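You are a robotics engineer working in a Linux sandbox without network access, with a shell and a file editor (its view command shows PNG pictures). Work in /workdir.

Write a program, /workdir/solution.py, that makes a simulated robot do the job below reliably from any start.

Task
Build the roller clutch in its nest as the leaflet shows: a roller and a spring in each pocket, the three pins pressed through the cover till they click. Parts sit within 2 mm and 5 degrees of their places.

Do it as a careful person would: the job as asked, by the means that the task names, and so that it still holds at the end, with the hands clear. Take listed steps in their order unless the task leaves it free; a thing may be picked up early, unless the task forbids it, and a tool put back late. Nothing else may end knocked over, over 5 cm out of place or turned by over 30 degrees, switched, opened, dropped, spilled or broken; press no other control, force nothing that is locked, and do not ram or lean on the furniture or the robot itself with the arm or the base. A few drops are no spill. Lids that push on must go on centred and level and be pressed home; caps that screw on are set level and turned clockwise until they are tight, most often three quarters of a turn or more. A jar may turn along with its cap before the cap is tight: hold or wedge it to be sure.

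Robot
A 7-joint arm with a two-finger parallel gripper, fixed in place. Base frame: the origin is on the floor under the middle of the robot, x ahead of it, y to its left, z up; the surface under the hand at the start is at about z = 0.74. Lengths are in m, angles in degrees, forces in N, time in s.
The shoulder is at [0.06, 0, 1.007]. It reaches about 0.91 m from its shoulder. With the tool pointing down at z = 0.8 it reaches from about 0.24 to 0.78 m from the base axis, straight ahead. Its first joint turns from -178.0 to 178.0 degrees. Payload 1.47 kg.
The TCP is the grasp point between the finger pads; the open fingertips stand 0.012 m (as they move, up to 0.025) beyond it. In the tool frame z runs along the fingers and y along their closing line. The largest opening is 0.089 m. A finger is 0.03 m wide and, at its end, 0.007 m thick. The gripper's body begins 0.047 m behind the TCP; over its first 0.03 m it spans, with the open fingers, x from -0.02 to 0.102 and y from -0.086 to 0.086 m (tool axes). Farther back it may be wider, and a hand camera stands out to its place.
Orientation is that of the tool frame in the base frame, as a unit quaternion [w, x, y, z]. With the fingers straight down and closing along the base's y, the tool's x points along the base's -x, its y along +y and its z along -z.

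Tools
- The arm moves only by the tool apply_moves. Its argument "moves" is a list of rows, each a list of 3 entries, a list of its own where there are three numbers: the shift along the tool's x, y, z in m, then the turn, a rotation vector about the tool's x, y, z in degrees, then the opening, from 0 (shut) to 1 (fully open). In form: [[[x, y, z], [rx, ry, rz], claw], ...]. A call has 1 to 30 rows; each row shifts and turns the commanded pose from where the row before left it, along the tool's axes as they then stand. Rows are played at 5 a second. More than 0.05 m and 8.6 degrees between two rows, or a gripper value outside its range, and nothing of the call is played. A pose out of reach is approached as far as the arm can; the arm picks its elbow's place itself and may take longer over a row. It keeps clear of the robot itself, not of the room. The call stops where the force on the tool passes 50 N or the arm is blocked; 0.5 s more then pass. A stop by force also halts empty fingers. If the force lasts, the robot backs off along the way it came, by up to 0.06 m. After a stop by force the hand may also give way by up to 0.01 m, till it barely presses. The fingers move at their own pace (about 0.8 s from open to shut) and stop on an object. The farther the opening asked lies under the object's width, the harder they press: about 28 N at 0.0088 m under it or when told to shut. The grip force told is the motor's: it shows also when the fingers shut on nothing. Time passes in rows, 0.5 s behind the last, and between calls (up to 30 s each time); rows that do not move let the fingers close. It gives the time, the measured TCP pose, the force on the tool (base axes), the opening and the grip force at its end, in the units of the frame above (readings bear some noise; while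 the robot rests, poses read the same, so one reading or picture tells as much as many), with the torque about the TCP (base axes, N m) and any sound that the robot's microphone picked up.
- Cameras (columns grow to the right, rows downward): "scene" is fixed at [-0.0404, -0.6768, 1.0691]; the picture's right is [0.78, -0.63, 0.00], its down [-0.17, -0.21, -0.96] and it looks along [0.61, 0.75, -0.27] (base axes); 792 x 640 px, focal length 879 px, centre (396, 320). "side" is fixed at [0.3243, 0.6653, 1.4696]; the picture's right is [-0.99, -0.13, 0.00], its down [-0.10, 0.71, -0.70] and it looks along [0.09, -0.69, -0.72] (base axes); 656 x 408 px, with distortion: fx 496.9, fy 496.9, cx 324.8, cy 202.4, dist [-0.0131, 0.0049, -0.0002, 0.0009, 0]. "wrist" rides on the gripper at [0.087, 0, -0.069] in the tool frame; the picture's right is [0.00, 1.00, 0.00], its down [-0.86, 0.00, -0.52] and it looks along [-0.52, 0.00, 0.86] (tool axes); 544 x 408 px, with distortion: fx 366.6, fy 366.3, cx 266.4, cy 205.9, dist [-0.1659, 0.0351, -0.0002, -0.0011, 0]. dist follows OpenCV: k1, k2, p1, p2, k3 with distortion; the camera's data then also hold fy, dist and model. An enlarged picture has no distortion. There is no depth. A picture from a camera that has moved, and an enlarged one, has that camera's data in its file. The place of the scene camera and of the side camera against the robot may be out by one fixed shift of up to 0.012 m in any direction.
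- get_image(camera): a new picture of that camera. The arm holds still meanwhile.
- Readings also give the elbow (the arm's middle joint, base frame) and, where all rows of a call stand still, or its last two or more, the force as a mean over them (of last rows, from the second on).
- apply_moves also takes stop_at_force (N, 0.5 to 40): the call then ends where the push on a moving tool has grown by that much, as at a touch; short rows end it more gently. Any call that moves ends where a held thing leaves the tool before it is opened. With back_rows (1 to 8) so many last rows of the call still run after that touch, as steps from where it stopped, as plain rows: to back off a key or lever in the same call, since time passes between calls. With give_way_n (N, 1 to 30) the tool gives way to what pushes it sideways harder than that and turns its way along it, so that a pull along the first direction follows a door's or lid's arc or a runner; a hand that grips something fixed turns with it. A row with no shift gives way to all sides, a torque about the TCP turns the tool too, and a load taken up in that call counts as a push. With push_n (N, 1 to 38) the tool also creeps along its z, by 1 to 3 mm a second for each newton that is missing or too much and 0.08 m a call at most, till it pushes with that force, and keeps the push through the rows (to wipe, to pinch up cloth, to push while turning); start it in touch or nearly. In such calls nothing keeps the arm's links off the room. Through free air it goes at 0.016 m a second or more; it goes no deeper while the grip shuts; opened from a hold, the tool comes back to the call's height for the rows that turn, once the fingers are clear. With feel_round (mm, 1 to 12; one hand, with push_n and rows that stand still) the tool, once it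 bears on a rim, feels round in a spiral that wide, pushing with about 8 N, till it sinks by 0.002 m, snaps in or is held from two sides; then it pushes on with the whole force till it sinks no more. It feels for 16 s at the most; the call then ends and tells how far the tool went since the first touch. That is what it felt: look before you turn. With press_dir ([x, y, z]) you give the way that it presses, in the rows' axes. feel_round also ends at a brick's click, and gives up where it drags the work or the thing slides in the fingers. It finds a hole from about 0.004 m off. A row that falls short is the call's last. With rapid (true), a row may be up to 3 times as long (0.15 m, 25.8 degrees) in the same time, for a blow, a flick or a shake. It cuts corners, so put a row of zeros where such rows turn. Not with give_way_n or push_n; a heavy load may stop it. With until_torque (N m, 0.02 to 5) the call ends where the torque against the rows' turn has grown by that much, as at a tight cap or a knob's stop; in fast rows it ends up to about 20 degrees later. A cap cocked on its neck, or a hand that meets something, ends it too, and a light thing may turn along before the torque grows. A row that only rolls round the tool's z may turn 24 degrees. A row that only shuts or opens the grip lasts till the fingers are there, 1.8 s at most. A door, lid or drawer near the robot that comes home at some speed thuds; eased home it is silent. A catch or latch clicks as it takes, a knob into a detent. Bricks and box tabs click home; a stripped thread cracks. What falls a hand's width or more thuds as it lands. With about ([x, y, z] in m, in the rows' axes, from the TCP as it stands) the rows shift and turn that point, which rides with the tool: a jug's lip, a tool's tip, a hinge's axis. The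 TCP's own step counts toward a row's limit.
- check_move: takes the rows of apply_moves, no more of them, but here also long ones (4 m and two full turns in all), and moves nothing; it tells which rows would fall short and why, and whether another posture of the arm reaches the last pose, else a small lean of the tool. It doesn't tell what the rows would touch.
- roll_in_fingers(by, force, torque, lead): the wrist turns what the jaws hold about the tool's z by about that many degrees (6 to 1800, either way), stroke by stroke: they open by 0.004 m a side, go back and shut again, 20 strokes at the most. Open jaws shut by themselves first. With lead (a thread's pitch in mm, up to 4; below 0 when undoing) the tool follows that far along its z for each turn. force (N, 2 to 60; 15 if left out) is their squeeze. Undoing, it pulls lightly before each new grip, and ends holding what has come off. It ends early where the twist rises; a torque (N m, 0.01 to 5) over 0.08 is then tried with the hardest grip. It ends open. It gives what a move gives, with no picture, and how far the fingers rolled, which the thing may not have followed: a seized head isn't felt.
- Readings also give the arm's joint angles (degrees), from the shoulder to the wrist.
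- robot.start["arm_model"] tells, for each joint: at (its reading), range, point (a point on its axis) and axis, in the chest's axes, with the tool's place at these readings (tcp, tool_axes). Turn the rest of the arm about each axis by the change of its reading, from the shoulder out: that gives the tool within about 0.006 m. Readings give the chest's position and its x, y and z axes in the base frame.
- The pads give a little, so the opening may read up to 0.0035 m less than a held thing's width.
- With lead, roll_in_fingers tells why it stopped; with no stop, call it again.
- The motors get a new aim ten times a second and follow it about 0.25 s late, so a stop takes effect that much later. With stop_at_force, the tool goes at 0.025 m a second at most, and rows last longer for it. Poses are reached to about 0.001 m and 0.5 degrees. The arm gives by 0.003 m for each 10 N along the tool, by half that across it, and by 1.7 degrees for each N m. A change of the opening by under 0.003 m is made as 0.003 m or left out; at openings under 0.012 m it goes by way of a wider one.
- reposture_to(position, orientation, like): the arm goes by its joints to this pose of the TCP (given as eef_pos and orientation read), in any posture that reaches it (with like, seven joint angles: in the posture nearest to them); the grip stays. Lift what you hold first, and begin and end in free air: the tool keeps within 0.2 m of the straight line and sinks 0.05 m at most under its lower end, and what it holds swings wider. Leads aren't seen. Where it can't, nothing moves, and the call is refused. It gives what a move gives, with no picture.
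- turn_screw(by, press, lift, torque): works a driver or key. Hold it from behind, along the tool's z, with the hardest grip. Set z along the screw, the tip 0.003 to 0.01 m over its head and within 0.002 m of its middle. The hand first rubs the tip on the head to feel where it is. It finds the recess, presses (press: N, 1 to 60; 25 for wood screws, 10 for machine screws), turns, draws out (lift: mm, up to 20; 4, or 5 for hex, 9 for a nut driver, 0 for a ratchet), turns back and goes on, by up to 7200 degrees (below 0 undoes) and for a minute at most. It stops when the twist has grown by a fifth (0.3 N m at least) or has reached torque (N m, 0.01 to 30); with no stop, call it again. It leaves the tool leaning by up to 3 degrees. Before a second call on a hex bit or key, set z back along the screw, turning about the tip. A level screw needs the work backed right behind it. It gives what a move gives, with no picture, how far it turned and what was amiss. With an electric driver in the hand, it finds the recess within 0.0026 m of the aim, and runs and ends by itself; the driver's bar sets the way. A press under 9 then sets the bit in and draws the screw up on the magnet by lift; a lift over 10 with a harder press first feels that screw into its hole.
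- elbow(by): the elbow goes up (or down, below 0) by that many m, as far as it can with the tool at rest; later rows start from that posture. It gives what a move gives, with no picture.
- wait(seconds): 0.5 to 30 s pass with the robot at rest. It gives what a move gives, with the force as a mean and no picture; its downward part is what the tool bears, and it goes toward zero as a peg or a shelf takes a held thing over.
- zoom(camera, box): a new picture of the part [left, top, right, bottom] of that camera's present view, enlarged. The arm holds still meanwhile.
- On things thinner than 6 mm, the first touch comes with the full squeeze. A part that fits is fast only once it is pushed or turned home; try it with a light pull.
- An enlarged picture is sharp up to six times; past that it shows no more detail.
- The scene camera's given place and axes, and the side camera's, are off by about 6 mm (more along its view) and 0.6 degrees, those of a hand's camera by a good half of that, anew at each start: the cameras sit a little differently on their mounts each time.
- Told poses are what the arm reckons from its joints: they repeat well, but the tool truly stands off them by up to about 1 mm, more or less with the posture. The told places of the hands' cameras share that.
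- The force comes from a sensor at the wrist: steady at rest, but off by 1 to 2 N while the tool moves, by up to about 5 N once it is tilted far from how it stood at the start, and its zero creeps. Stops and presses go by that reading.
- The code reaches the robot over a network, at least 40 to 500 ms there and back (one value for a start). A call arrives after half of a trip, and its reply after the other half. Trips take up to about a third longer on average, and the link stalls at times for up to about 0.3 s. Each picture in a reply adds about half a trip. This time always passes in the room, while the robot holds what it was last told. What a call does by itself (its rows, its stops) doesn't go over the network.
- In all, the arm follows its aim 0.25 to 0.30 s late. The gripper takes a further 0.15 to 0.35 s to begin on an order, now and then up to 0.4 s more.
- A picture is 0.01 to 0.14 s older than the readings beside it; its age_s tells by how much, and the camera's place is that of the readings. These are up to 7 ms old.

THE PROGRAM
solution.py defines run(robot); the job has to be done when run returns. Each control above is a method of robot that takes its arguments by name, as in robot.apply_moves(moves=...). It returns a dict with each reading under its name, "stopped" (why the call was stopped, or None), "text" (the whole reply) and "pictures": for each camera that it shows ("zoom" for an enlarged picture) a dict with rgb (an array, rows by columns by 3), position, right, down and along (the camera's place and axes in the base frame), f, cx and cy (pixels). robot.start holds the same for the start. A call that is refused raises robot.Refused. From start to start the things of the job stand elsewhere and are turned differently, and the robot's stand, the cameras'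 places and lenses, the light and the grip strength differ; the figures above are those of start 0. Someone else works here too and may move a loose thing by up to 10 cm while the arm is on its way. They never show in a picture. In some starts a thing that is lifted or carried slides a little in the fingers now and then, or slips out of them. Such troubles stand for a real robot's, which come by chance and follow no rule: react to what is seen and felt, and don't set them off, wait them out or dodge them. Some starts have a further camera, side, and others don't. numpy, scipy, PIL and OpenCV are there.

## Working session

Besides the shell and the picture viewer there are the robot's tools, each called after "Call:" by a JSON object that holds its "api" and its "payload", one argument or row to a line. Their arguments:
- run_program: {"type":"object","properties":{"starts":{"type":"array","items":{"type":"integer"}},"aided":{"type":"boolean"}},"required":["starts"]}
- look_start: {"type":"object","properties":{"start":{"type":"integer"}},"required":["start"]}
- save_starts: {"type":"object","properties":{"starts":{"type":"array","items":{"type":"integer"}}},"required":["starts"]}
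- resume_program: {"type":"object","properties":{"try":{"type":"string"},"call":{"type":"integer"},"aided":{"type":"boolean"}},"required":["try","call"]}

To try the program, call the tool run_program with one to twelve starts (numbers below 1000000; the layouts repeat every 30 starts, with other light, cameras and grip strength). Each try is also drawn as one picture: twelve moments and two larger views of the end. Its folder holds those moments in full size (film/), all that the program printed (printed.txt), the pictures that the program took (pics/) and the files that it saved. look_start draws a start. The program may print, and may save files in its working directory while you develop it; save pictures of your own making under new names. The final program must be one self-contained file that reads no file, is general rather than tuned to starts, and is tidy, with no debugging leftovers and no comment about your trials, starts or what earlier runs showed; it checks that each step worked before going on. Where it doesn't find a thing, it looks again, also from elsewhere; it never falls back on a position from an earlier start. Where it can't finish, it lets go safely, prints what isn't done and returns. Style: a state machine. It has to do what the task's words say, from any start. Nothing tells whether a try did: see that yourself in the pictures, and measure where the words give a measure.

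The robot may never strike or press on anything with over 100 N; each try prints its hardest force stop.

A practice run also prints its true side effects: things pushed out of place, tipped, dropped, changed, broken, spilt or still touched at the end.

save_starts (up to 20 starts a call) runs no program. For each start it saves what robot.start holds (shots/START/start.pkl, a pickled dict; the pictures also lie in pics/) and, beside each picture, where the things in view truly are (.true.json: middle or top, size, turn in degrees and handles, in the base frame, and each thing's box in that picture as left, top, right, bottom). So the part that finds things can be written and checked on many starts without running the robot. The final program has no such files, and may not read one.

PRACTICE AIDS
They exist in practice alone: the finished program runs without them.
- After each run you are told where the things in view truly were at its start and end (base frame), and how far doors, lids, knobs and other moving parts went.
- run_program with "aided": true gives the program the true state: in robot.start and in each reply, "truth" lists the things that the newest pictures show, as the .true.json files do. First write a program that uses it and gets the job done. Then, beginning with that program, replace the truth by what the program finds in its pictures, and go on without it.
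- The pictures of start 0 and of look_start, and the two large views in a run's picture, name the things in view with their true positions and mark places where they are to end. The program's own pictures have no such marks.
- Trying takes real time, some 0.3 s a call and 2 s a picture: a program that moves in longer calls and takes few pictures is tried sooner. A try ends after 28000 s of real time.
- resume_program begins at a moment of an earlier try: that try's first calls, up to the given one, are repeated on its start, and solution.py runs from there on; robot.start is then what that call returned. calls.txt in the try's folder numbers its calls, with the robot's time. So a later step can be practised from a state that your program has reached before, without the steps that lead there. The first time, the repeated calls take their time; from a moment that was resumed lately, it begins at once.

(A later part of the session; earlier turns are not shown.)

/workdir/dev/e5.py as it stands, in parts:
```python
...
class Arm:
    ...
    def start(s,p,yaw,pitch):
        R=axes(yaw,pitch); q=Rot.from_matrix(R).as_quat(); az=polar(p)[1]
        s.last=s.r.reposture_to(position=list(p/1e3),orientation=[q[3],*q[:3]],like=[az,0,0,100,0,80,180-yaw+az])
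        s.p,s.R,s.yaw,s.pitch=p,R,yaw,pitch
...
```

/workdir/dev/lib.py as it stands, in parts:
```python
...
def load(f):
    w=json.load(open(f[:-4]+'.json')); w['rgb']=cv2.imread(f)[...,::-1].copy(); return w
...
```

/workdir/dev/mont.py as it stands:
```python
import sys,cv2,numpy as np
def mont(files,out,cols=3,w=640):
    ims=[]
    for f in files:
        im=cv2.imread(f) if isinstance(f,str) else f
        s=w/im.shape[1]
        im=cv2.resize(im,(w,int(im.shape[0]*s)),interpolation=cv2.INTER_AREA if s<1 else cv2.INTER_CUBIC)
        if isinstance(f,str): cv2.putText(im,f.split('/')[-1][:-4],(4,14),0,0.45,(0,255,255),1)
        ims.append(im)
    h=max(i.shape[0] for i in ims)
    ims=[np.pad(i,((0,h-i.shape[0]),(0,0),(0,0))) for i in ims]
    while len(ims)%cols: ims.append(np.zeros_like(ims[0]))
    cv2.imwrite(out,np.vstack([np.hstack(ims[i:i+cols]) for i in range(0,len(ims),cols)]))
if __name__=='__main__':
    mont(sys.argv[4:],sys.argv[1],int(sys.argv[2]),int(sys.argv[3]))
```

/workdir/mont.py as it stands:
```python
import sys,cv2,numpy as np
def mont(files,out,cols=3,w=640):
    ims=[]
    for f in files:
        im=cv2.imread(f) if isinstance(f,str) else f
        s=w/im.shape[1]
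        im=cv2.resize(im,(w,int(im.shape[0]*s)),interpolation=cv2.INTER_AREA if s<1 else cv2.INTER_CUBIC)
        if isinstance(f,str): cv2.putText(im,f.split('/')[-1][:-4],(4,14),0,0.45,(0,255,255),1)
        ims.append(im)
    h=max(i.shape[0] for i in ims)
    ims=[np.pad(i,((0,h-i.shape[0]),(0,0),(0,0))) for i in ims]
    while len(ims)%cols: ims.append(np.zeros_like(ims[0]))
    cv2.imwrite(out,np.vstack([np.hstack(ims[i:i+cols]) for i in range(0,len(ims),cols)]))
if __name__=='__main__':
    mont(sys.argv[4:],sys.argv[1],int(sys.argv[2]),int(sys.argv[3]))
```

View /workdir/pics/a.png

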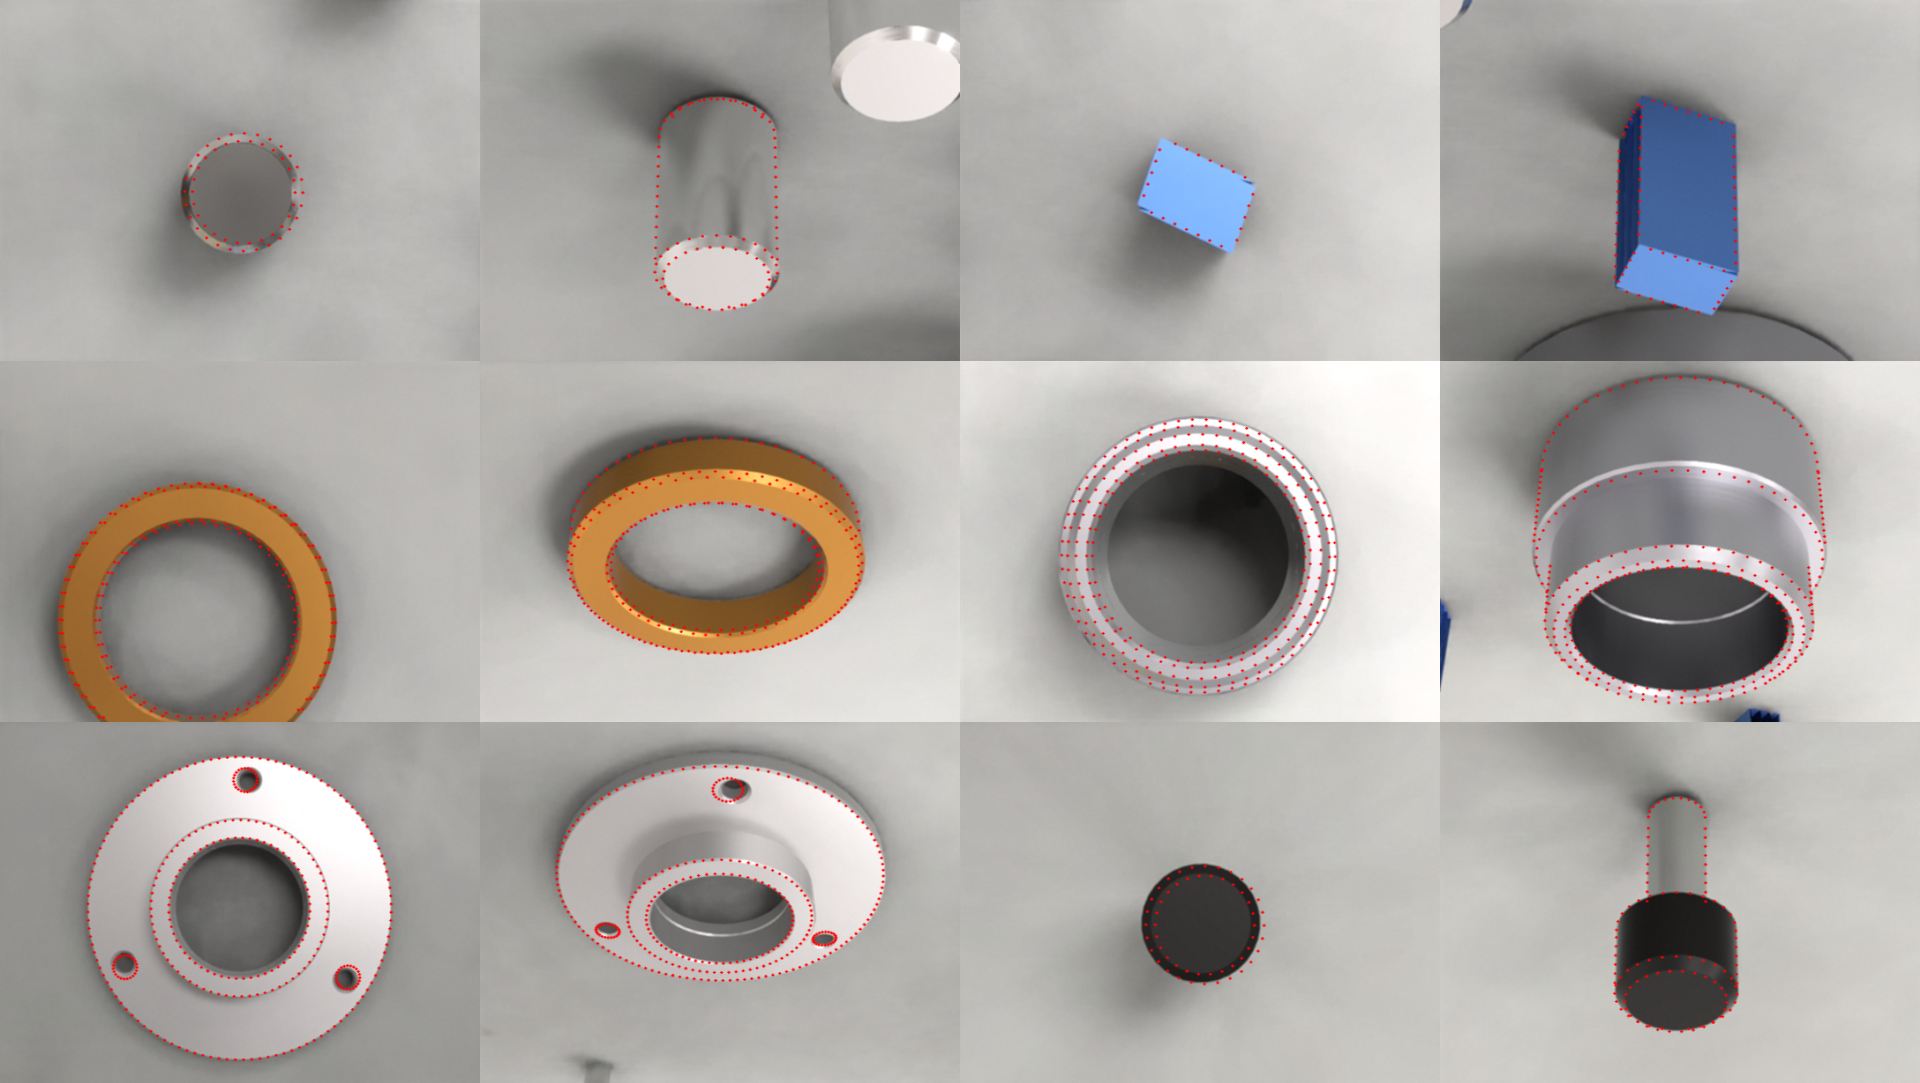

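Call:
{"api": "run_program", "payload": {
  "starts": [0,1,2,7,11,21,4,13]
}}

```text
start 0: the program ran to its end; ended at 33 s after 43 calls; force stops 0; side effects: none; picture: runs/009_start0/film.png
truly, at the start (base frame, m): clutch roller middle [0.317, 0.222, 0.749], turned -149.0 degrees; accordion spring middle [0.376, 0.159, 0.749], turned 69.0 degrees; clutch roller middle [0.413, -0.085, 0.749], turned -8.0 degrees; accordion spring middle [0.438, 0.256, 0.749], turned 114.0 degrees; clutch roller middle [0.704, -0.021, 0.749], turned -51.0 degrees; accordion spring middle [0.446, 0.115, 0.749], turned -172.0 degrees; clutch roller middle [0.433, 0.01, 0.749], turned 178.0 degrees; accordion spring middle [0.373, 0.315, 0.749], turned -97.0 degrees; clutch roller middle [0.417, -0.019, 0.749], turned -21.0 degrees; accordion spring middle [0.395, 0.021, 0.749], turned -19.0 degrees; clutch roller middle [0.697, 0.079, 0.749], turned 12.0 degrees; accordion spring middle [0.661, -0.02, 0.745], turned -173.0 degrees; bronze thrust ring middle [0.715, 0.169, 0.744], turned -180.0 degrees; inner race middle [0.394, 0.075, 0.757], turned 84.0 degrees; clutch cover middle [0.355, -0.223, 0.748], turned -12.0 degrees; locking pin middle [0.502, -0.225, 0.752], turned 108.0 degrees
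truly, at the end (base frame, m): clutch roller middle [0.317, 0.222, 0.749], turned -149.0 degrees; accordion spring middle [0.376, 0.159, 0.749], turned 69.0 degrees; clutch roller middle [0.413, -0.085, 0.749], turned -8.0 degrees; accordion spring middle [0.438, 0.256, 0.749], turned 114.0 degrees; clutch roller middle [0.704, -0.021, 0.749], turned -51.0 degrees; accordion spring middle [0.446, 0.115, 0.749], turned -172.0 degrees; clutch roller middle [0.433, 0.01, 0.749], turned 178.0 degrees; accordion spring middle [0.373, 0.315, 0.749], turned -97.0 degrees; clutch roller middle [0.417, -0.019, 0.749], turned -21.0 degrees; accordion spring middle [0.395, 0.021, 0.749], turned -19.0 degrees; clutch roller middle [0.697, 0.079, 0.749], turned 12.0 degrees; accordion spring middle [0.661, -0.02, 0.745], turned -173.0 degrees; bronze thrust ring middle [0.715, 0.169, 0.744], turned -180.0 degrees; inner race middle [0.394, 0.075, 0.757], turned 84.0 degrees; clutch cover middle [0.355, -0.223, 0.748], turned -12.0 degrees; locking pin middle [0.502, -0.225, 0.752], turned 108.0 degrees
32.9 [-80.2, -84.9, 68.4, 97.0, 98.3, 92.8, -40.2]

start 1: the program ran to its end; ended at 37 s after 43 calls; force stops 0; side effects: none; picture: runs/009_start1/film.png
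truly, at the start (base frame, m): clutch roller middle [0.406, 0.254, 0.749], turned 108.0 degrees; accordion spring middle [0.475, 0.301, 0.749], turned -85.0 degrees; clutch roller middle [0.7, 0.258, 0.746], turned 41.0 degrees; accordion spring middle [0.438, 0.454, 0.749], turned 30.0 degrees; clutch roller middle [0.616, 0.015, 0.749], turned 126.0 degrees; accordion spring middle [0.776, 0.285, 0.749], turned 45.0 degrees; clutch roller middle [0.446, 0.223, 0.749], turned 169.0 degrees; accordion spring middle [0.65, 0.17, 0.749], turned -12.0 degrees; clutch roller middle [0.477, 0.222, 0.749], turned -18.0 degrees; accordion spring middle [0.457, 0.405, 0.749], turned -127.0 degrees; clutch roller middle [0.349, 0.249, 0.749], turned -166.0 degrees; accordion spring middle [0.408, 0.308, 0.749], turned 148.0 degrees; bronze thrust ring middle [0.684, 0.294, 0.744], turned -168.0 degrees; inner race middle [0.459, -0.007, 0.757], turned 65.0 degrees; clutch cover middle [0.4, 0.107, 0.748], turned -28.0 degrees; locking pin middle [0.621, -0.075, 0.752], turned -145.0 degrees
truly, at the end (base frame, m): clutch roller middle [0.406, 0.254, 0.749], turned 108.0 degrees; accordion spring middle [0.475, 0.301, 0.749], turned -85.0 degrees; clutch roller middle [0.7, 0.258, 0.746], turned 41.0 degrees; accordion spring middle [0.438, 0.454, 0.749], turned 30.0 degrees; clutch roller middle [0.616, 0.015, 0.749], turned 126.0 degrees; accordion spring middle [0.776, 0.285, 0.749], turned 45.0 degrees; clutch roller middle [0.446, 0.223, 0.749], turned 169.0 degrees; accordion spring middle [0.65, 0.17, 0.749], turned -12.0 degrees; clutch roller middle [0.477, 0.222, 0.749], turned -18.0 degrees; accordion spring middle [0.457, 0.405, 0.749], turned -127.0 degrees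; clutch roller middle [0.349, 0.249, 0.749], turned -166.0 degrees; accordion spring middle [0.408, 0.308, 0.749], turned 148.0 degrees; bronze thrust ring middle [0.684, 0.294, 0.744], turned -168.0 degrees; inner race middle [0.459, -0.007, 0.757], turned 65.0 degrees; clutch cover middle [0.4, 0.107, 0.748], turned -28.0 degrees; locking pin middle [0.621, -0.075, 0.752], turned -145.0 degrees
36.6 [-80.1, -85.2, 68.3, 97.3, 98.4, 92.7, -40.4]

start 2: the program ran to its end; ended at 46 s after 43 calls; force stops 0; side effects: none; picture: runs/009_start2/film.png
truly, at the start (base frame, m): clutch roller middle [0.598, 0.052, 0.749], turned -180.0 degrees; accordion spring middle [0.568, 0.27, 0.749], turned 19.0 degrees; clutch roller middle [0.739, 0.286, 0.749], turned 175.0 degrees; accordion spring middle [0.691, 0.296, 0.749], turned -21.0 degrees; clutch roller middle [0.483, 0.057, 0.749], turned -32.0 degrees; accordion spring middle [0.438, 0.377, 0.749], turned -34.0 degrees; clutch roller middle [0.302, 0.281, 0.749], turned 1.0 degrees; accordion spring middle [0.653, 0.299, 0.745], turned -2.0 degrees; clutch roller middle [0.556, 0.03, 0.749], turned 107.0 degrees; accordion spring middle [0.729, 0.228, 0.749], turned -101.0 degrees; clutch roller middle [0.393, 0.307, 0.749], turned -169.0 degrees; accordion spring middle [0.419, 0.255, 0.749], turned -157.0 degrees; bronze thrust ring middle [0.73, 0.019, 0.744], turned 95.0 degrees; inner race middle [0.504, -0.097, 0.757], turned 14.0 degrees; clutch cover middle [0.483, -0.257, 0.748], turned 9.0 degrees; locking pin middle [0.594, -0.098, 0.752], turned 12.0 degrees
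truly, at the end (base frame, m): clutch roller middle [0.598, 0.052, 0.749], turned -180.0 degrees; accordion spring middle [0.568, 0.27, 0.749], turned 19.0 degrees; clutch roller middle [0.739, 0.286, 0.749], turned 175.0 degrees; accordion spring middle [0.691, 0.296, 0.749], turned -21.0 degrees; clutch roller middle [0.483, 0.057, 0.749], turned -32.0 degrees; accordion spring middle [0.438, 0.377, 0.749], turned -34.0 degrees; clutch roller middle [0.302, 0.281, 0.749], turned 1.0 degrees; accordion spring middle [0.653, 0.299, 0.745], turned -2.0 degrees; clutch roller middle [0.556, 0.03, 0.749], turned 107.0 degrees; accordion spring middle [0.729, 0.228, 0.749], turned -101.0 degrees; clutch roller middle [0.393, 0.307, 0.749], turned -169.0 degrees; accordion spring middle [0.419, 0.255, 0.749], turned -157.0 degrees; bronze thrust ring middle [0.73, 0.019, 0.744], turned 95.0 degrees; inner race middle [0.504, -0.097, 0.757], turned 14.0 degrees; clutch cover middle [0.483, -0.257, 0.748], turned 9.0 degrees; locking pin middle [0.594, -0.098, 0.752], turned 12.0 degrees
45.0 [-80.1, -85.2, 68.2, 97.3, 98.3, 92.7, -40.3]

start 7: the program ran to its end; ended at 42 s after 43 calls; force stops 0; side effects: none; picture: runs/009_start7/film.png
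truly, at the start (base frame, m): clutch roller middle [0.731, 0.231, 0.749], turned 139.0 degrees; accordion spring middle [0.64, 0.233, 0.749], turned -104.0 degrees; clutch roller middle [0.475, -0.119, 0.749], turned 55.0 degrees; accordion spring middle [0.452, 0.123, 0.749], turned 22.0 degrees; clutch roller middle [0.689, 0.282, 0.749], turned 39.0 degrees; accordion spring middle [0.489, 0.343, 0.749], turned -1.0 degrees; clutch roller middle [0.389, 0.184, 0.749], turned 109.0 degrees; accordion spring middle [0.662, 0.329, 0.749], turned 72.0 degrees; clutch roller middle [0.808, 0.311, 0.749], turned -82.0 degrees; accordion spring middle [0.437, 0.077, 0.749], turned 164.0 degrees; clutch roller middle [0.658, 0.204, 0.746], turned -107.0 degrees; accordion spring middle [0.588, 0.12, 0.749], turned 103.0 degrees; bronze thrust ring middle [0.695, 0.126, 0.744], turned -146.0 degrees; inner race middle [0.453, -0.193, 0.757], turned -125.0 degrees; clutch cover middle [0.645, -0.161, 0.748], turned -153.0 degrees; locking pin middle [0.415, -0.032, 0.752], turned -133.0 degrees
truly, at the end (base frame, m): clutch roller middle [0.731, 0.231, 0.749], turned 139.0 degrees; accordion spring middle [0.64, 0.233, 0.749], turned -104.0 degrees; clutch roller middle [0.475, -0.119, 0.749], turned 55.0 degrees; accordion spring middle [0.452, 0.123, 0.749], turned 22.0 degrees; clutch roller middle [0.689, 0.282, 0.749], turned 39.0 degrees; accordion spring middle [0.489, 0.343, 0.749], turned -1.0 degrees; clutch roller middle [0.389, 0.184, 0.749], turned 109.0 degrees; accordion spring middle [0.662, 0.329, 0.749], turned 72.0 degrees; clutch roller middle [0.808, 0.311, 0.749], turned -82.0 degrees; accordion spring middle [0.437, 0.077, 0.749], turned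 164.0 degrees; clutch roller middle [0.658, 0.204, 0.746], turned -107.0 degrees; accordion spring middle [0.588, 0.12, 0.749], turned 103.0 degrees; bronze thrust ring middle [0.695, 0.126, 0.744], turned -146.0 degrees; inner race middle [0.453, -0.193, 0.757], turned -125.0 degrees; clutch cover middle [0.645, -0.161, 0.748], turned -153.0 degrees; locking pin middle [0.415, -0.032, 0.752], turned -133.0 degrees
41.0 [-80.1, -85.0, 68.4, 97.2, 98.4, 92.8, -40.5]

start 11: the program crashed; ended at 27 s after 29 calls; force stops 1, the hardest at 50 N; side effects: none; picture: runs/009_start11/film.png
truly, at the start (base frame, m): clutch roller middle [0.423, 0.498, 0.749], turned 97.0 degrees; accordion spring middle [0.461, 0.288, 0.749], turned 133.0 degrees; clutch roller middle [0.695, 0.316, 0.749], turned 103.0 degrees; accordion spring middle [0.682, 0.202, 0.749], turned -179.0 degrees; clutch roller middle [0.532, 0.043, 0.749], turned -109.0 degrees; accordion spring middle [0.375, 0.392, 0.749], turned -118.0 degrees; clutch roller middle [0.557, 0.106, 0.749], turned -87.0 degrees; accordion spring middle [0.442, 0.366, 0.749], turned 66.0 degrees; clutch roller middle [0.681, 0.398, 0.749], turned 59.0 degrees; accordion spring middle [0.706, 0.478, 0.749], turned -109.0 degrees; clutch roller middle [0.43, 0.305, 0.749], turned 81.0 degrees; accordion spring middle [0.697, 0.246, 0.749], turned 142.0 degrees; bronze thrust ring middle [0.422, 0.221, 0.744], turned -129.0 degrees; inner race middle [0.703, -0.119, 0.757], turned -104.0 degrees; clutch cover middle [0.674, 0.054, 0.748], turned 119.0 degrees; locking pin middle [0.605, 0.14, 0.752], turned 16.0 degrees
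truly, at the end (base frame, m): clutch roller middle [0.423, 0.498, 0.749], turned 97.0 degrees; accordion spring middle [0.461, 0.288, 0.749], turned 133.0 degrees; clutch roller middle [0.695, 0.316, 0.749], turned 103.0 degrees; accordion spring middle [0.682, 0.202, 0.749], turned -179.0 degrees; clutch roller middle [0.532, 0.043, 0.749], turned -109.0 degrees; accordion spring middle [0.375, 0.392, 0.749], turned -118.0 degrees; clutch roller middle [0.557, 0.106, 0.749], turned -87.0 degrees; accordion spring middle [0.442, 0.366, 0.749], turned 66.0 degrees; clutch roller middle [0.681, 0.398, 0.749], turned 59.0 degrees; accordion spring middle [0.706, 0.478, 0.749], turned -109.0 degrees; clutch roller middle [0.43, 0.305, 0.749], turned 81.0 degrees; accordion spring middle [0.697, 0.246, 0.749], turned 142.0 degrees; bronze thrust ring middle [0.422, 0.221, 0.744], turned -129.0 degrees; inner race middle [0.703, -0.119, 0.757], turned -104.0 degrees; clutch cover middle [0.674, 0.054, 0.748], turned 119.0 degrees; locking pin middle [0.605, 0.14, 0.752], turned 16.0 degrees
Traceback (most recent call last):
  File "solution.py", line 481, in run
    arm.move(g,brisk=True)
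    ~~~~~~~~^^^^^^^^^^^^^^
  File "solution.py", line 438, in move
    raise Mishap(f"the move ended early ({self.reply['stopped'] or 'out of reach'})")
<run_path>.Mishap: the move ended early (stopped in row 2: the force on the tool passed its limit at 50 N (the readings are from after the stop); the commanded pose is now the measured one)

start 21: the program ran to its end; ended at 34 s after 43 calls; force stops 0; side effects: none; picture: runs/009_start21/film.png
truly, at the start (base frame, m): clutch roller middle [0.495, 0.061, 0.749], turned -14.0 degrees; accordion spring middle [0.679, 0.151, 0.749], turned 144.0 degrees; clutch roller middle [0.468, 0.143, 0.749], turned 45.0 degrees; accordion spring middle [0.414, 0.195, 0.749], turned 98.0 degrees; clutch roller middle [0.747, 0.206, 0.749], turned -2.0 degrees; accordion spring middle [0.743, 0.351, 0.749], turned 105.0 degrees; clutch roller middle [0.545, 0.488, 0.749], turned -179.0 degrees; accordion spring middle [0.481, 0.193, 0.749], turned -146.0 degrees; clutch roller middle [0.688, 0.342, 0.749], turned 160.0 degrees; accordion spring middle [0.49, 0.331, 0.749], turned -125.0 degrees; clutch roller middle [0.73, 0.292, 0.749], turned -29.0 degrees; accordion spring middle [0.527, 0.261, 0.744], turned 139.0 degrees; bronze thrust ring middle [0.402, 0.128, 0.744], turned -118.0 degrees; inner race middle [0.422, -0.136, 0.757], turned -89.0 degrees; clutch cover middle [0.697, 0.018, 0.748], turned 11.0 degrees; locking pin middle [0.579, 0.082, 0.752], turned -125.0 degrees
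truly, at the end (base frame, m): clutch roller middle [0.495, 0.061, 0.749], turned -14.0 degrees; accordion spring middle [0.679, 0.151, 0.749], turned 144.0 degrees; clutch roller middle [0.468, 0.143, 0.749], turned 45.0 degrees; accordion spring middle [0.414, 0.195, 0.749], turned 98.0 degrees; clutch roller middle [0.747, 0.206, 0.749], turned -2.0 degrees; accordion spring middle [0.743, 0.351, 0.749], turned 105.0 degrees; clutch roller middle [0.545, 0.488, 0.749], turned -179.0 degrees; accordion spring middle [0.481, 0.193, 0.749], turned -146.0 degrees; clutch roller middle [0.688, 0.342, 0.749], turned 160.0 degrees; accordion spring middle [0.49, 0.331, 0.749], turned -125.0 degrees; clutch roller middle [0.73, 0.292, 0.749], turned -29.0 degrees; accordion spring middle [0.527, 0.261, 0.744], turned 139.0 degrees; bronze thrust ring middle [0.402, 0.128, 0.744], turned -118.0 degrees; inner race middle [0.422, -0.136, 0.757], turned -89.0 degrees; clutch cover middle [0.697, 0.018, 0.748], turned 11.0 degrees; locking pin middle [0.579, 0.082, 0.752], turned -125.0 degrees
33.3 [-80.1, -85.0, 68.4, 97.3, 98.4, 92.8, -40.4]

start 4: the program crashed; ended at 0 s after 1 calls; force stops 0; side effects: none; picture: runs/009_start4/film.png
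truly, at the start (base frame, m): clutch roller middle [0.661, 0.273, 0.749], turned 1.0 degrees; accordion spring middle [0.676, 0.373, 0.749], turned 168.0 degrees; clutch roller middle [0.393, 0.366, 0.749], turned 83.0 degrees; accordion spring middle [0.459, 0.352, 0.749], turned 157.0 degrees; clutch roller middle [0.719, 0.223, 0.749], turned 40.0 degrees; accordion spring middle [0.425, 0.253, 0.749], turned 46.0 degrees; clutch roller middle [0.433, 0.017, 0.749], turned 105.0 degrees; accordion spring middle [0.679, 0.473, 0.749], turned -27.0 degrees; clutch roller middle [0.413, 0.084, 0.749], turned -149.0 degrees; accordion spring middle [0.495, 0.426, 0.749], turned 33.0 degrees; clutch roller middle [0.614, 0.482, 0.749], turned -52.0 degrees; accordion spring middle [0.648, 0.314, 0.749], turned 138.0 degrees; bronze thrust ring middle [0.754, -0.158, 0.744], turned 149.0 degrees; inner race middle [0.508, -0.228, 0.757], turned -127.0 degrees; clutch cover middle [0.621, 0.006, 0.748], turned -73.0 degrees; locking pin middle [0.549, -0.09, 0.752], turned -106.0 degrees
truly, at the end (base frame, m): clutch roller middle [0.661, 0.273, 0.749], turned 1.0 degrees; accordion spring middle [0.676, 0.373, 0.749], turned 168.0 degrees; clutch roller middle [0.393, 0.366, 0.749], turned 83.0 degrees; accordion spring middle [0.459, 0.352, 0.749], turned 157.0 degrees; clutch roller middle [0.719, 0.223, 0.749], turned 40.0 degrees; accordion spring middle [0.425, 0.253, 0.749], turned 46.0 degrees; clutch roller middle [0.433, 0.017, 0.749], turned 105.0 degrees; accordion spring middle [0.679, 0.473, 0.749], turned -27.0 degrees; clutch roller middle [0.413, 0.084, 0.749], turned -149.0 degrees; accordion spring middle [0.495, 0.426, 0.749], turned 33.0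 degrees; clutch roller middle [0.614, 0.482, 0.749], turned -52.0 degrees; accordion spring middle [0.648, 0.314, 0.749], turned 138.0 degrees; bronze thrust ring middle [0.754, -0.158, 0.744], turned 149.0 degrees; inner race middle [0.508, -0.228, 0.757], turned -127.0 degrees; clutch cover middle [0.621, 0.006, 0.748], turned -73.0 degrees; locking pin middle [0.549, -0.09, 0.752], turned -106.0 degrees
Traceback (most recent call last):
  File "solution.py", line 480, in run
    if first: arm.repose(g); first=False
              ~~~~~~~~~~^^^
  File "solution.py", line 452, in repose
    self.reply = self.robot.reposture_to(position=((goal.p + BENCH) / 1000).tolist(), orientation=[w, x, y, z],
                 ~~~~~~~~~~~~~~~~~~~~~~~^^^^^^^^^^^^^^^^^^^^^^^^^^^^^^^^^^^^^^^^^^^^^^^^^^^^^^^^^^^^^^^^^^^^^^^
Refused: it found no way there; nothing moved

start 13: the program crashed; ended at 23 s after 29 calls; force stops 1, the hardest at 55 N; side effects: none; picture: runs/009_start13/film.png
truly, at the start (base frame, m): clutch roller middle [0.502, 0.073, 0.749], turned 90.0 degrees; accordion spring middle [0.711, 0.443, 0.749], turned 9.0 degrees; clutch roller middle [0.78, 0.37, 0.749], turned 93.0 degrees; accordion spring middle [0.426, 0.391, 0.749], turned -51.0 degrees; clutch roller middle [0.477, 0.113, 0.749], turned -25.0 degrees; accordion spring middle [0.725, 0.185, 0.749], turned 43.0 degrees; clutch roller middle [0.655, 0.377, 0.746], turned 79.0 degrees; accordion spring middle [0.663, 0.317, 0.749], turned 12.0 degrees; clutch roller middle [0.625, 0.114, 0.749], turned -25.0 degrees; accordion spring middle [0.666, 0.139, 0.749], turned 33.0 degrees; clutch roller middle [0.605, 0.536, 0.749], turned 10.0 degrees; accordion spring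 middle [0.473, 0.333, 0.749], turned -115.0 degrees; bronze thrust ring middle [0.719, 0.302, 0.744], turned -71.0 degrees; inner race middle [0.726, -0.177, 0.757], turned 143.0 degrees; clutch cover middle [0.617, 0.008, 0.748], turned 164.0 degrees; locking pin middle [0.429, 0.037, 0.752], turned 174.0 degrees
truly, at the end (base frame, m): clutch roller middle [0.502, 0.073, 0.749], turned 90.0 degrees; accordion spring middle [0.711, 0.443, 0.749], turned 9.0 degrees; clutch roller middle [0.78, 0.37, 0.749], turned 93.0 degrees; accordion spring middle [0.426, 0.391, 0.749], turned -51.0 degrees; clutch roller middle [0.477, 0.113, 0.749], turned -25.0 degrees; accordion spring middle [0.725, 0.185, 0.749], turned 43.0 degrees; clutch roller middle [0.655, 0.377, 0.746], turned 79.0 degrees; accordion spring middle [0.663, 0.317, 0.749], turned 12.0 degrees; clutch roller middle [0.625, 0.114, 0.749], turned -25.0 degrees; accordion spring middle [0.666, 0.139, 0.749], turned 33.0 degrees; clutch roller middle [0.605, 0.536, 0.749], turned 10.0 degrees; accordion spring middle [0.473, 0.333, 0.749], turned -115.0 degrees; bronze thrust ring middle [0.719, 0.302, 0.744], turned -71.0 degrees; inner race middle [0.726, -0.177, 0.757], turned 143.0 degrees; clutch cover middle [0.617, 0.008, 0.748], turned 164.0 degrees; locking pin middle [0.429, 0.037, 0.752], turned 174.0 degrees
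Traceback (most recent call last):
  File "solution.py", line 481, in run
    arm.move(g,brisk=True)
    ~~~~~~~~^^^^^^^^^^^^^^
  File "solution.py", line 438, in move
    raise Mishap(f"the move ended early ({self.reply['stopped'] or 'out of reach'})")
<run_path>.Mishap: the move ended early (stopped in row 2: the force on the tool passed its limit at 55 N (the readings are from after the stop); the commanded pose is now the measured one)
```

```bash
cd /workdir && tail -n 5 runs/009_start11/calls.txt | cut -c1-400; ls runs/009_start11/film; rm -f pics/a.png; python3 mont.py pics/a.png 2 700 $(ls runs/009_start11/film/* | tail -4); python3 - <<'E'
import pickle,numpy as np
for i in range(30):
    s=pickle.load(open(f'shots/{i}/start.pkl','rb'))
    if i<8: print(i,s['eef_pos'],s['orientation'],s['joint angles'],s['elbow'])
E
```

```text
25 23.1 s zoom
26 25.0 s apply_moves
27 25.2 s zoom
28 25.6 s zoom
29 27.1 s apply_moves
00_0s.png
01_5s.png
02_5s.png
03_10s.png
04_10s.png
05_16s.png
06_16s.png
07_21s.png
08_21s.png
09_27s.png
10_27s.png
11_27s.png
0 [0.5334, -0.0214, 1.0267] [0.0, 0.001, 1.0, -0.001] [-107.7, -51.6, 73.4, 104.1, 48.8, 93.7, 141.0] [0.175, 0.1948, 1.2009]
1 [0.3657, 0.3277, 1.0168] [-0.001, 0.0, 1.0, 0.0] [46.1, -5.6, 0.8, 114.9, 0.1, 70.8, -133.1] [0.0761, 0.0179, 1.3041]
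2 [0.4239, 0.1468, 1.0005] [0.001, 0.0, 1.0, 0.0] [69.2, -22.2, -41.3, 127.5, -15.4, 70.1, -144.7] [0.0659, -0.082, 1.293]
3 [0.2939, 0.2719, 1.016] [0.001, 0.0, 1.0, 0.001] [48.5, -23.3, 0.7, 131.6, 0.3, 71.5, -131.0] [0.015, -0.0499, 1.2969]
4 [0.4598, 0.0513, 1.0076] [0.0, 0.0, 1.0, 0.0] [51.9, -18.8, -39.5, 124.6, -12.6, 70.5, -161.8] [0.052, -0.065, 1.2971]
5 [0.4259, 0.3164, 1.0452] [0.001, 0.0, 1.0, 0.001] [40.1, 0.7, 0.8, 103.2, 0.0, 76.0, -139.1] [0.1031, 0.037, 1.2991]
6 [0.2628, 0.3661, 1.0853] [0.0, 0.0, 1.0, -0.001] [60.9, -11.5, 0.2, 109.7, 0.0, 81.9, -118.9] [0.0559, -0.0059, 1.305]
7 [0.3607, 0.1375, 1.1066] [0.0, 0.0, 1.0, 0.0] [64.4, -33.0, -27.8, 119.8, -14.8, 90.0, -139.4] [0.03, -0.1191, 1.2781]
```

View /workdir/pics/a.png

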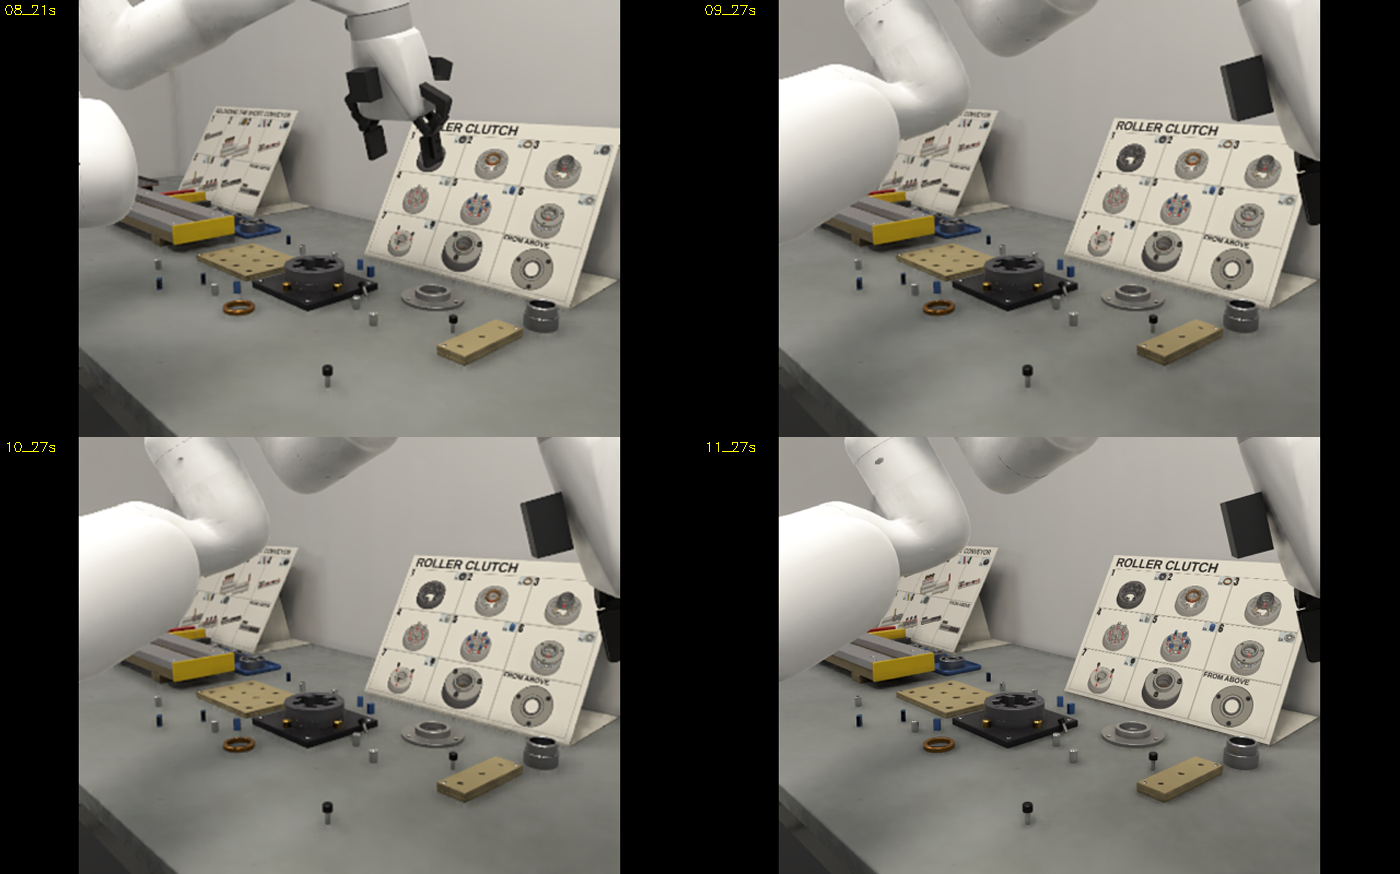

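```bash
cd /workdir && rm -f pics/a.png; python3 mont.py pics/a.png 3 600 runs/009_start11/pics/02[78]_zoom.png runs/009_start11/pics/000_side.png runs/009_start13/pics/02[78]_zoom.png runs/009_start13/film/11*.png; ls runs/009_start11/pics | tail -4
```

```text
031_zoom.json
031_zoom.png
032_zoom.json
032_zoom.png
```

View /workdir/pics/a.png

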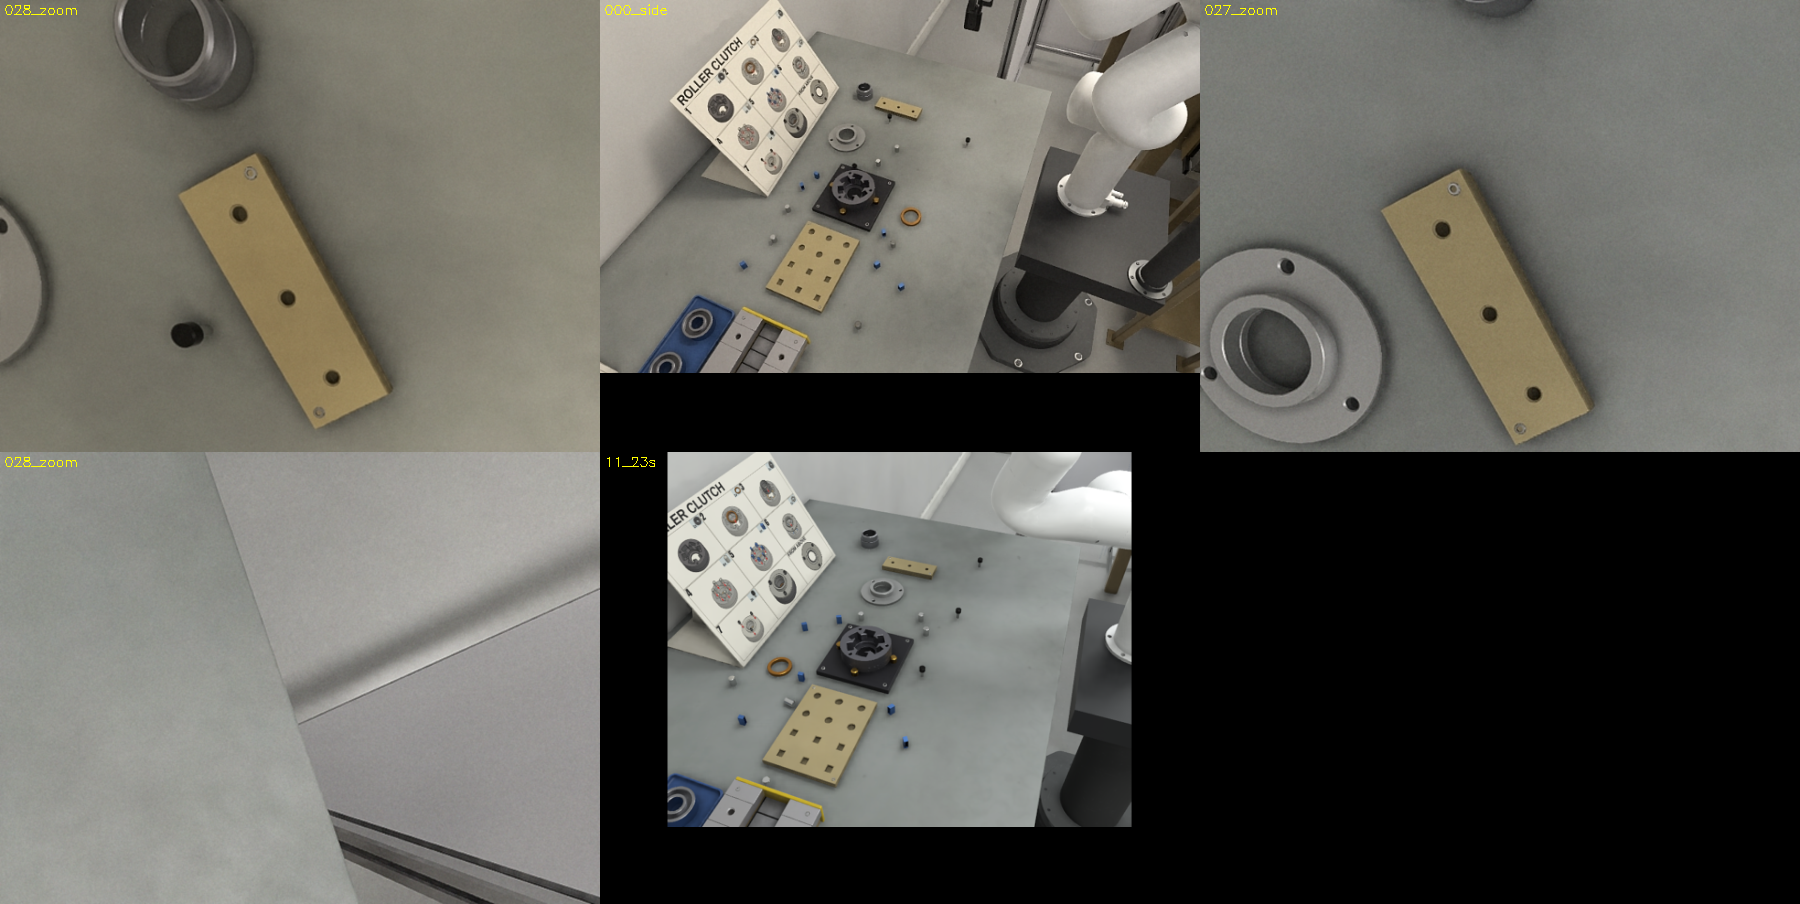

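```bash
cd /workdir && python3 - <<'E'
import pickle,numpy as np,json,glob
for i in range(30):
    s=pickle.load(open(f'shots/{i}/start.pkl','rb'))
    T={}
    for f in glob.glob(f'shots/{i}/pics/*.true.json'):
        for t in json.load(open(f))['things']: T[tuple(t['centre'])]=t
    P=np.array(list(T))
    print(i,{k:np.round(np.array(v['position'])*1e3).astype(int).tolist() for k,v in s['pictures'].items() if k!='wrist'},'ymin',P[:,1].min(),'ymax',P[:,1].max())
E
cat runs/009_start11/pics/000_scene.json; cat runs/009_start13/pics/000_scene.json; cat runs/009_start11/pics/032_zoom.json
```

```text
0 {'scene': [-40, -677, 1069], 'side': [324, 665, 1470]} ymin -0.225 ymax 0.315
1 {'scene': [111, -300, 1610], 'side': [158, 767, 1366]} ymin -0.075 ymax 0.454
2 {'scene': [98, 644, 1350], 'side': [382, 144, 1758]} ymin -0.257 ymax 0.377
3 {'scene': [332, 876, 1115], 'side': [9, -569, 1115]} ymin -0.132 ymax 0.333
4 {'scene': [90, 746, 1419], 'side': [40, -484, 1418]} ymin -0.228 ymax 0.482
5 {'scene': [204, -77, 1720], 'side': [204, 733, 1344]} ymin -0.263 ymax 0.389
6 {'scene': [-22, 728, 1270], 'side': [-102, -462, 1369]} ymin -0.333 ymax 0.468
7 {'scene': [85, 557, 1398], 'side': [225, -678, 1398]} ymin -0.193 ymax 0.343
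8 {'scene': [59, 547, 1426], 'side': [645, 637, 1426]} ymin -0.468 ymax 0.258
9 {'scene': [54, -526, 1433], 'side': [91, 674, 1457]} ymin -0.286 ymax 0.456
10 {'scene': [194, 926, 1143], 'side': [848, 917, 1143]} ymin 0.018 ymax 0.469
11 {'scene': [-18, -518, 1073], 'side': [254, 713, 1573]} ymin -0.119 ymax 0.498
12 {'scene': [224, 899, 1386], 'side': [98, -531, 1386]} ymin -0.221 ymax 0.556
13 {'scene': [270, 845, 1438], 'side': [311, 266, 1783]} ymin -0.177 ymax 0.536
14 {'scene': [-26, 710, 1522], 'side': [-41, -602, 1189]} ymin -0.174 ymax 0.529
15 {'scene': [165, 694, 1411], 'side': [0, -504, 1412]} ymin -0.322 ymax 0.402
16 {'scene': [14, 738, 1173], 'side': [232, -532, 1623]} ymin -0.353 ymax 0.402
17 {'scene': [345, -102, 1704], 'side': [805, 420, 1542]} ymin -0.164 ymax 0.286
18 {'scene': [182, 9, 1726], 'side': [-2, 775, 1093]} ymin -0.168 ymax 0.388
19 {'scene': [234, 557, 1465], 'side': [66, -724, 1132]} ymin -0.356 ymax 0.33
20 {'scene': [242, -7, 1740], 'side': [96, -529, 1367]} ymin -0.105 ymax 0.405
21 {'scene': [-15, 693, 1325], 'side': [703, -520, 1324]} ymin -0.136 ymax 0.488
22 {'scene': [175, 830, 1070], 'side': [-43, -633, 1528]} ymin -0.43 ymax 0.303
23 {'scene': [125, 720, 1422], 'side': [-23, -523, 1410]} ymin -0.311 ymax 0.444
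24 {'scene': [33, 479, 1188], 'side': [229, -962, 1347]} ymin -0.556 ymax 0.114
25 {'scene': [259, 666, 1426], 'side': [300, 122, 1744]} ymin -0.22 ymax 0.368
26 {'scene': [328, 755, 1496], 'side': [346, 222, 1804]} ymin -0.272 ymax 0.427
27 {'scene': [66, 562, 1467], 'side': [840, 587, 1465]} ymin -0.332 ymax 0.338
28 {'scene': [310, 800, 1427], 'side': [381, -37, 1834]} ymin -0.319 ymax 0.457
29 {'scene': [92, 707, 1497], 'side': [-2, -539, 1498]} ymin -0.087 ymax 0.437
{"position": [-0.0181, -0.5178, 1.0731], "right": [0.7441, -0.6681, 0.0], "down": [-0.1473, -0.1641, -0.9754], "along": [0.6517, 0.7257, -0.2205], "f": 879.2, "cx": 396.0, "cy": 320.0, "age_s": 0.107}{"position": [0.2697, 0.8448, 1.4383], "right": [-0.9407, -0.3392, 0.0], "down": [-0.2291, 0.6354, -0.7375], "along": [0.2501, -0.6937, -0.6754], "f": 834.4, "cx": 396.0, "cy": 320.0, "age_s": 0.116}{"position": [0.4093, -0.4172, 1.0794], "right": [-0.7666, -0.6422, -0.0039], "down": [-0.6201, 0.7386, 0.2645], "along": [-0.167, 0.2052, -0.9644], "f": 583.7, "cx": 20.6, "cy": 387.7, "age_s": 0.112}
```

```bash
cd /workdir && rm -f pics/a.png; python3 mont.py pics/a.png 3 620 shots/11/pics/000_side.png shots/13/pics/000_scene.png shots/10/pics/000_scene.png shots/10/pics/000_side.png shots/24/pics/000_scene.png shots/3/pics/000_scene.png
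```

```text
(no output)
```

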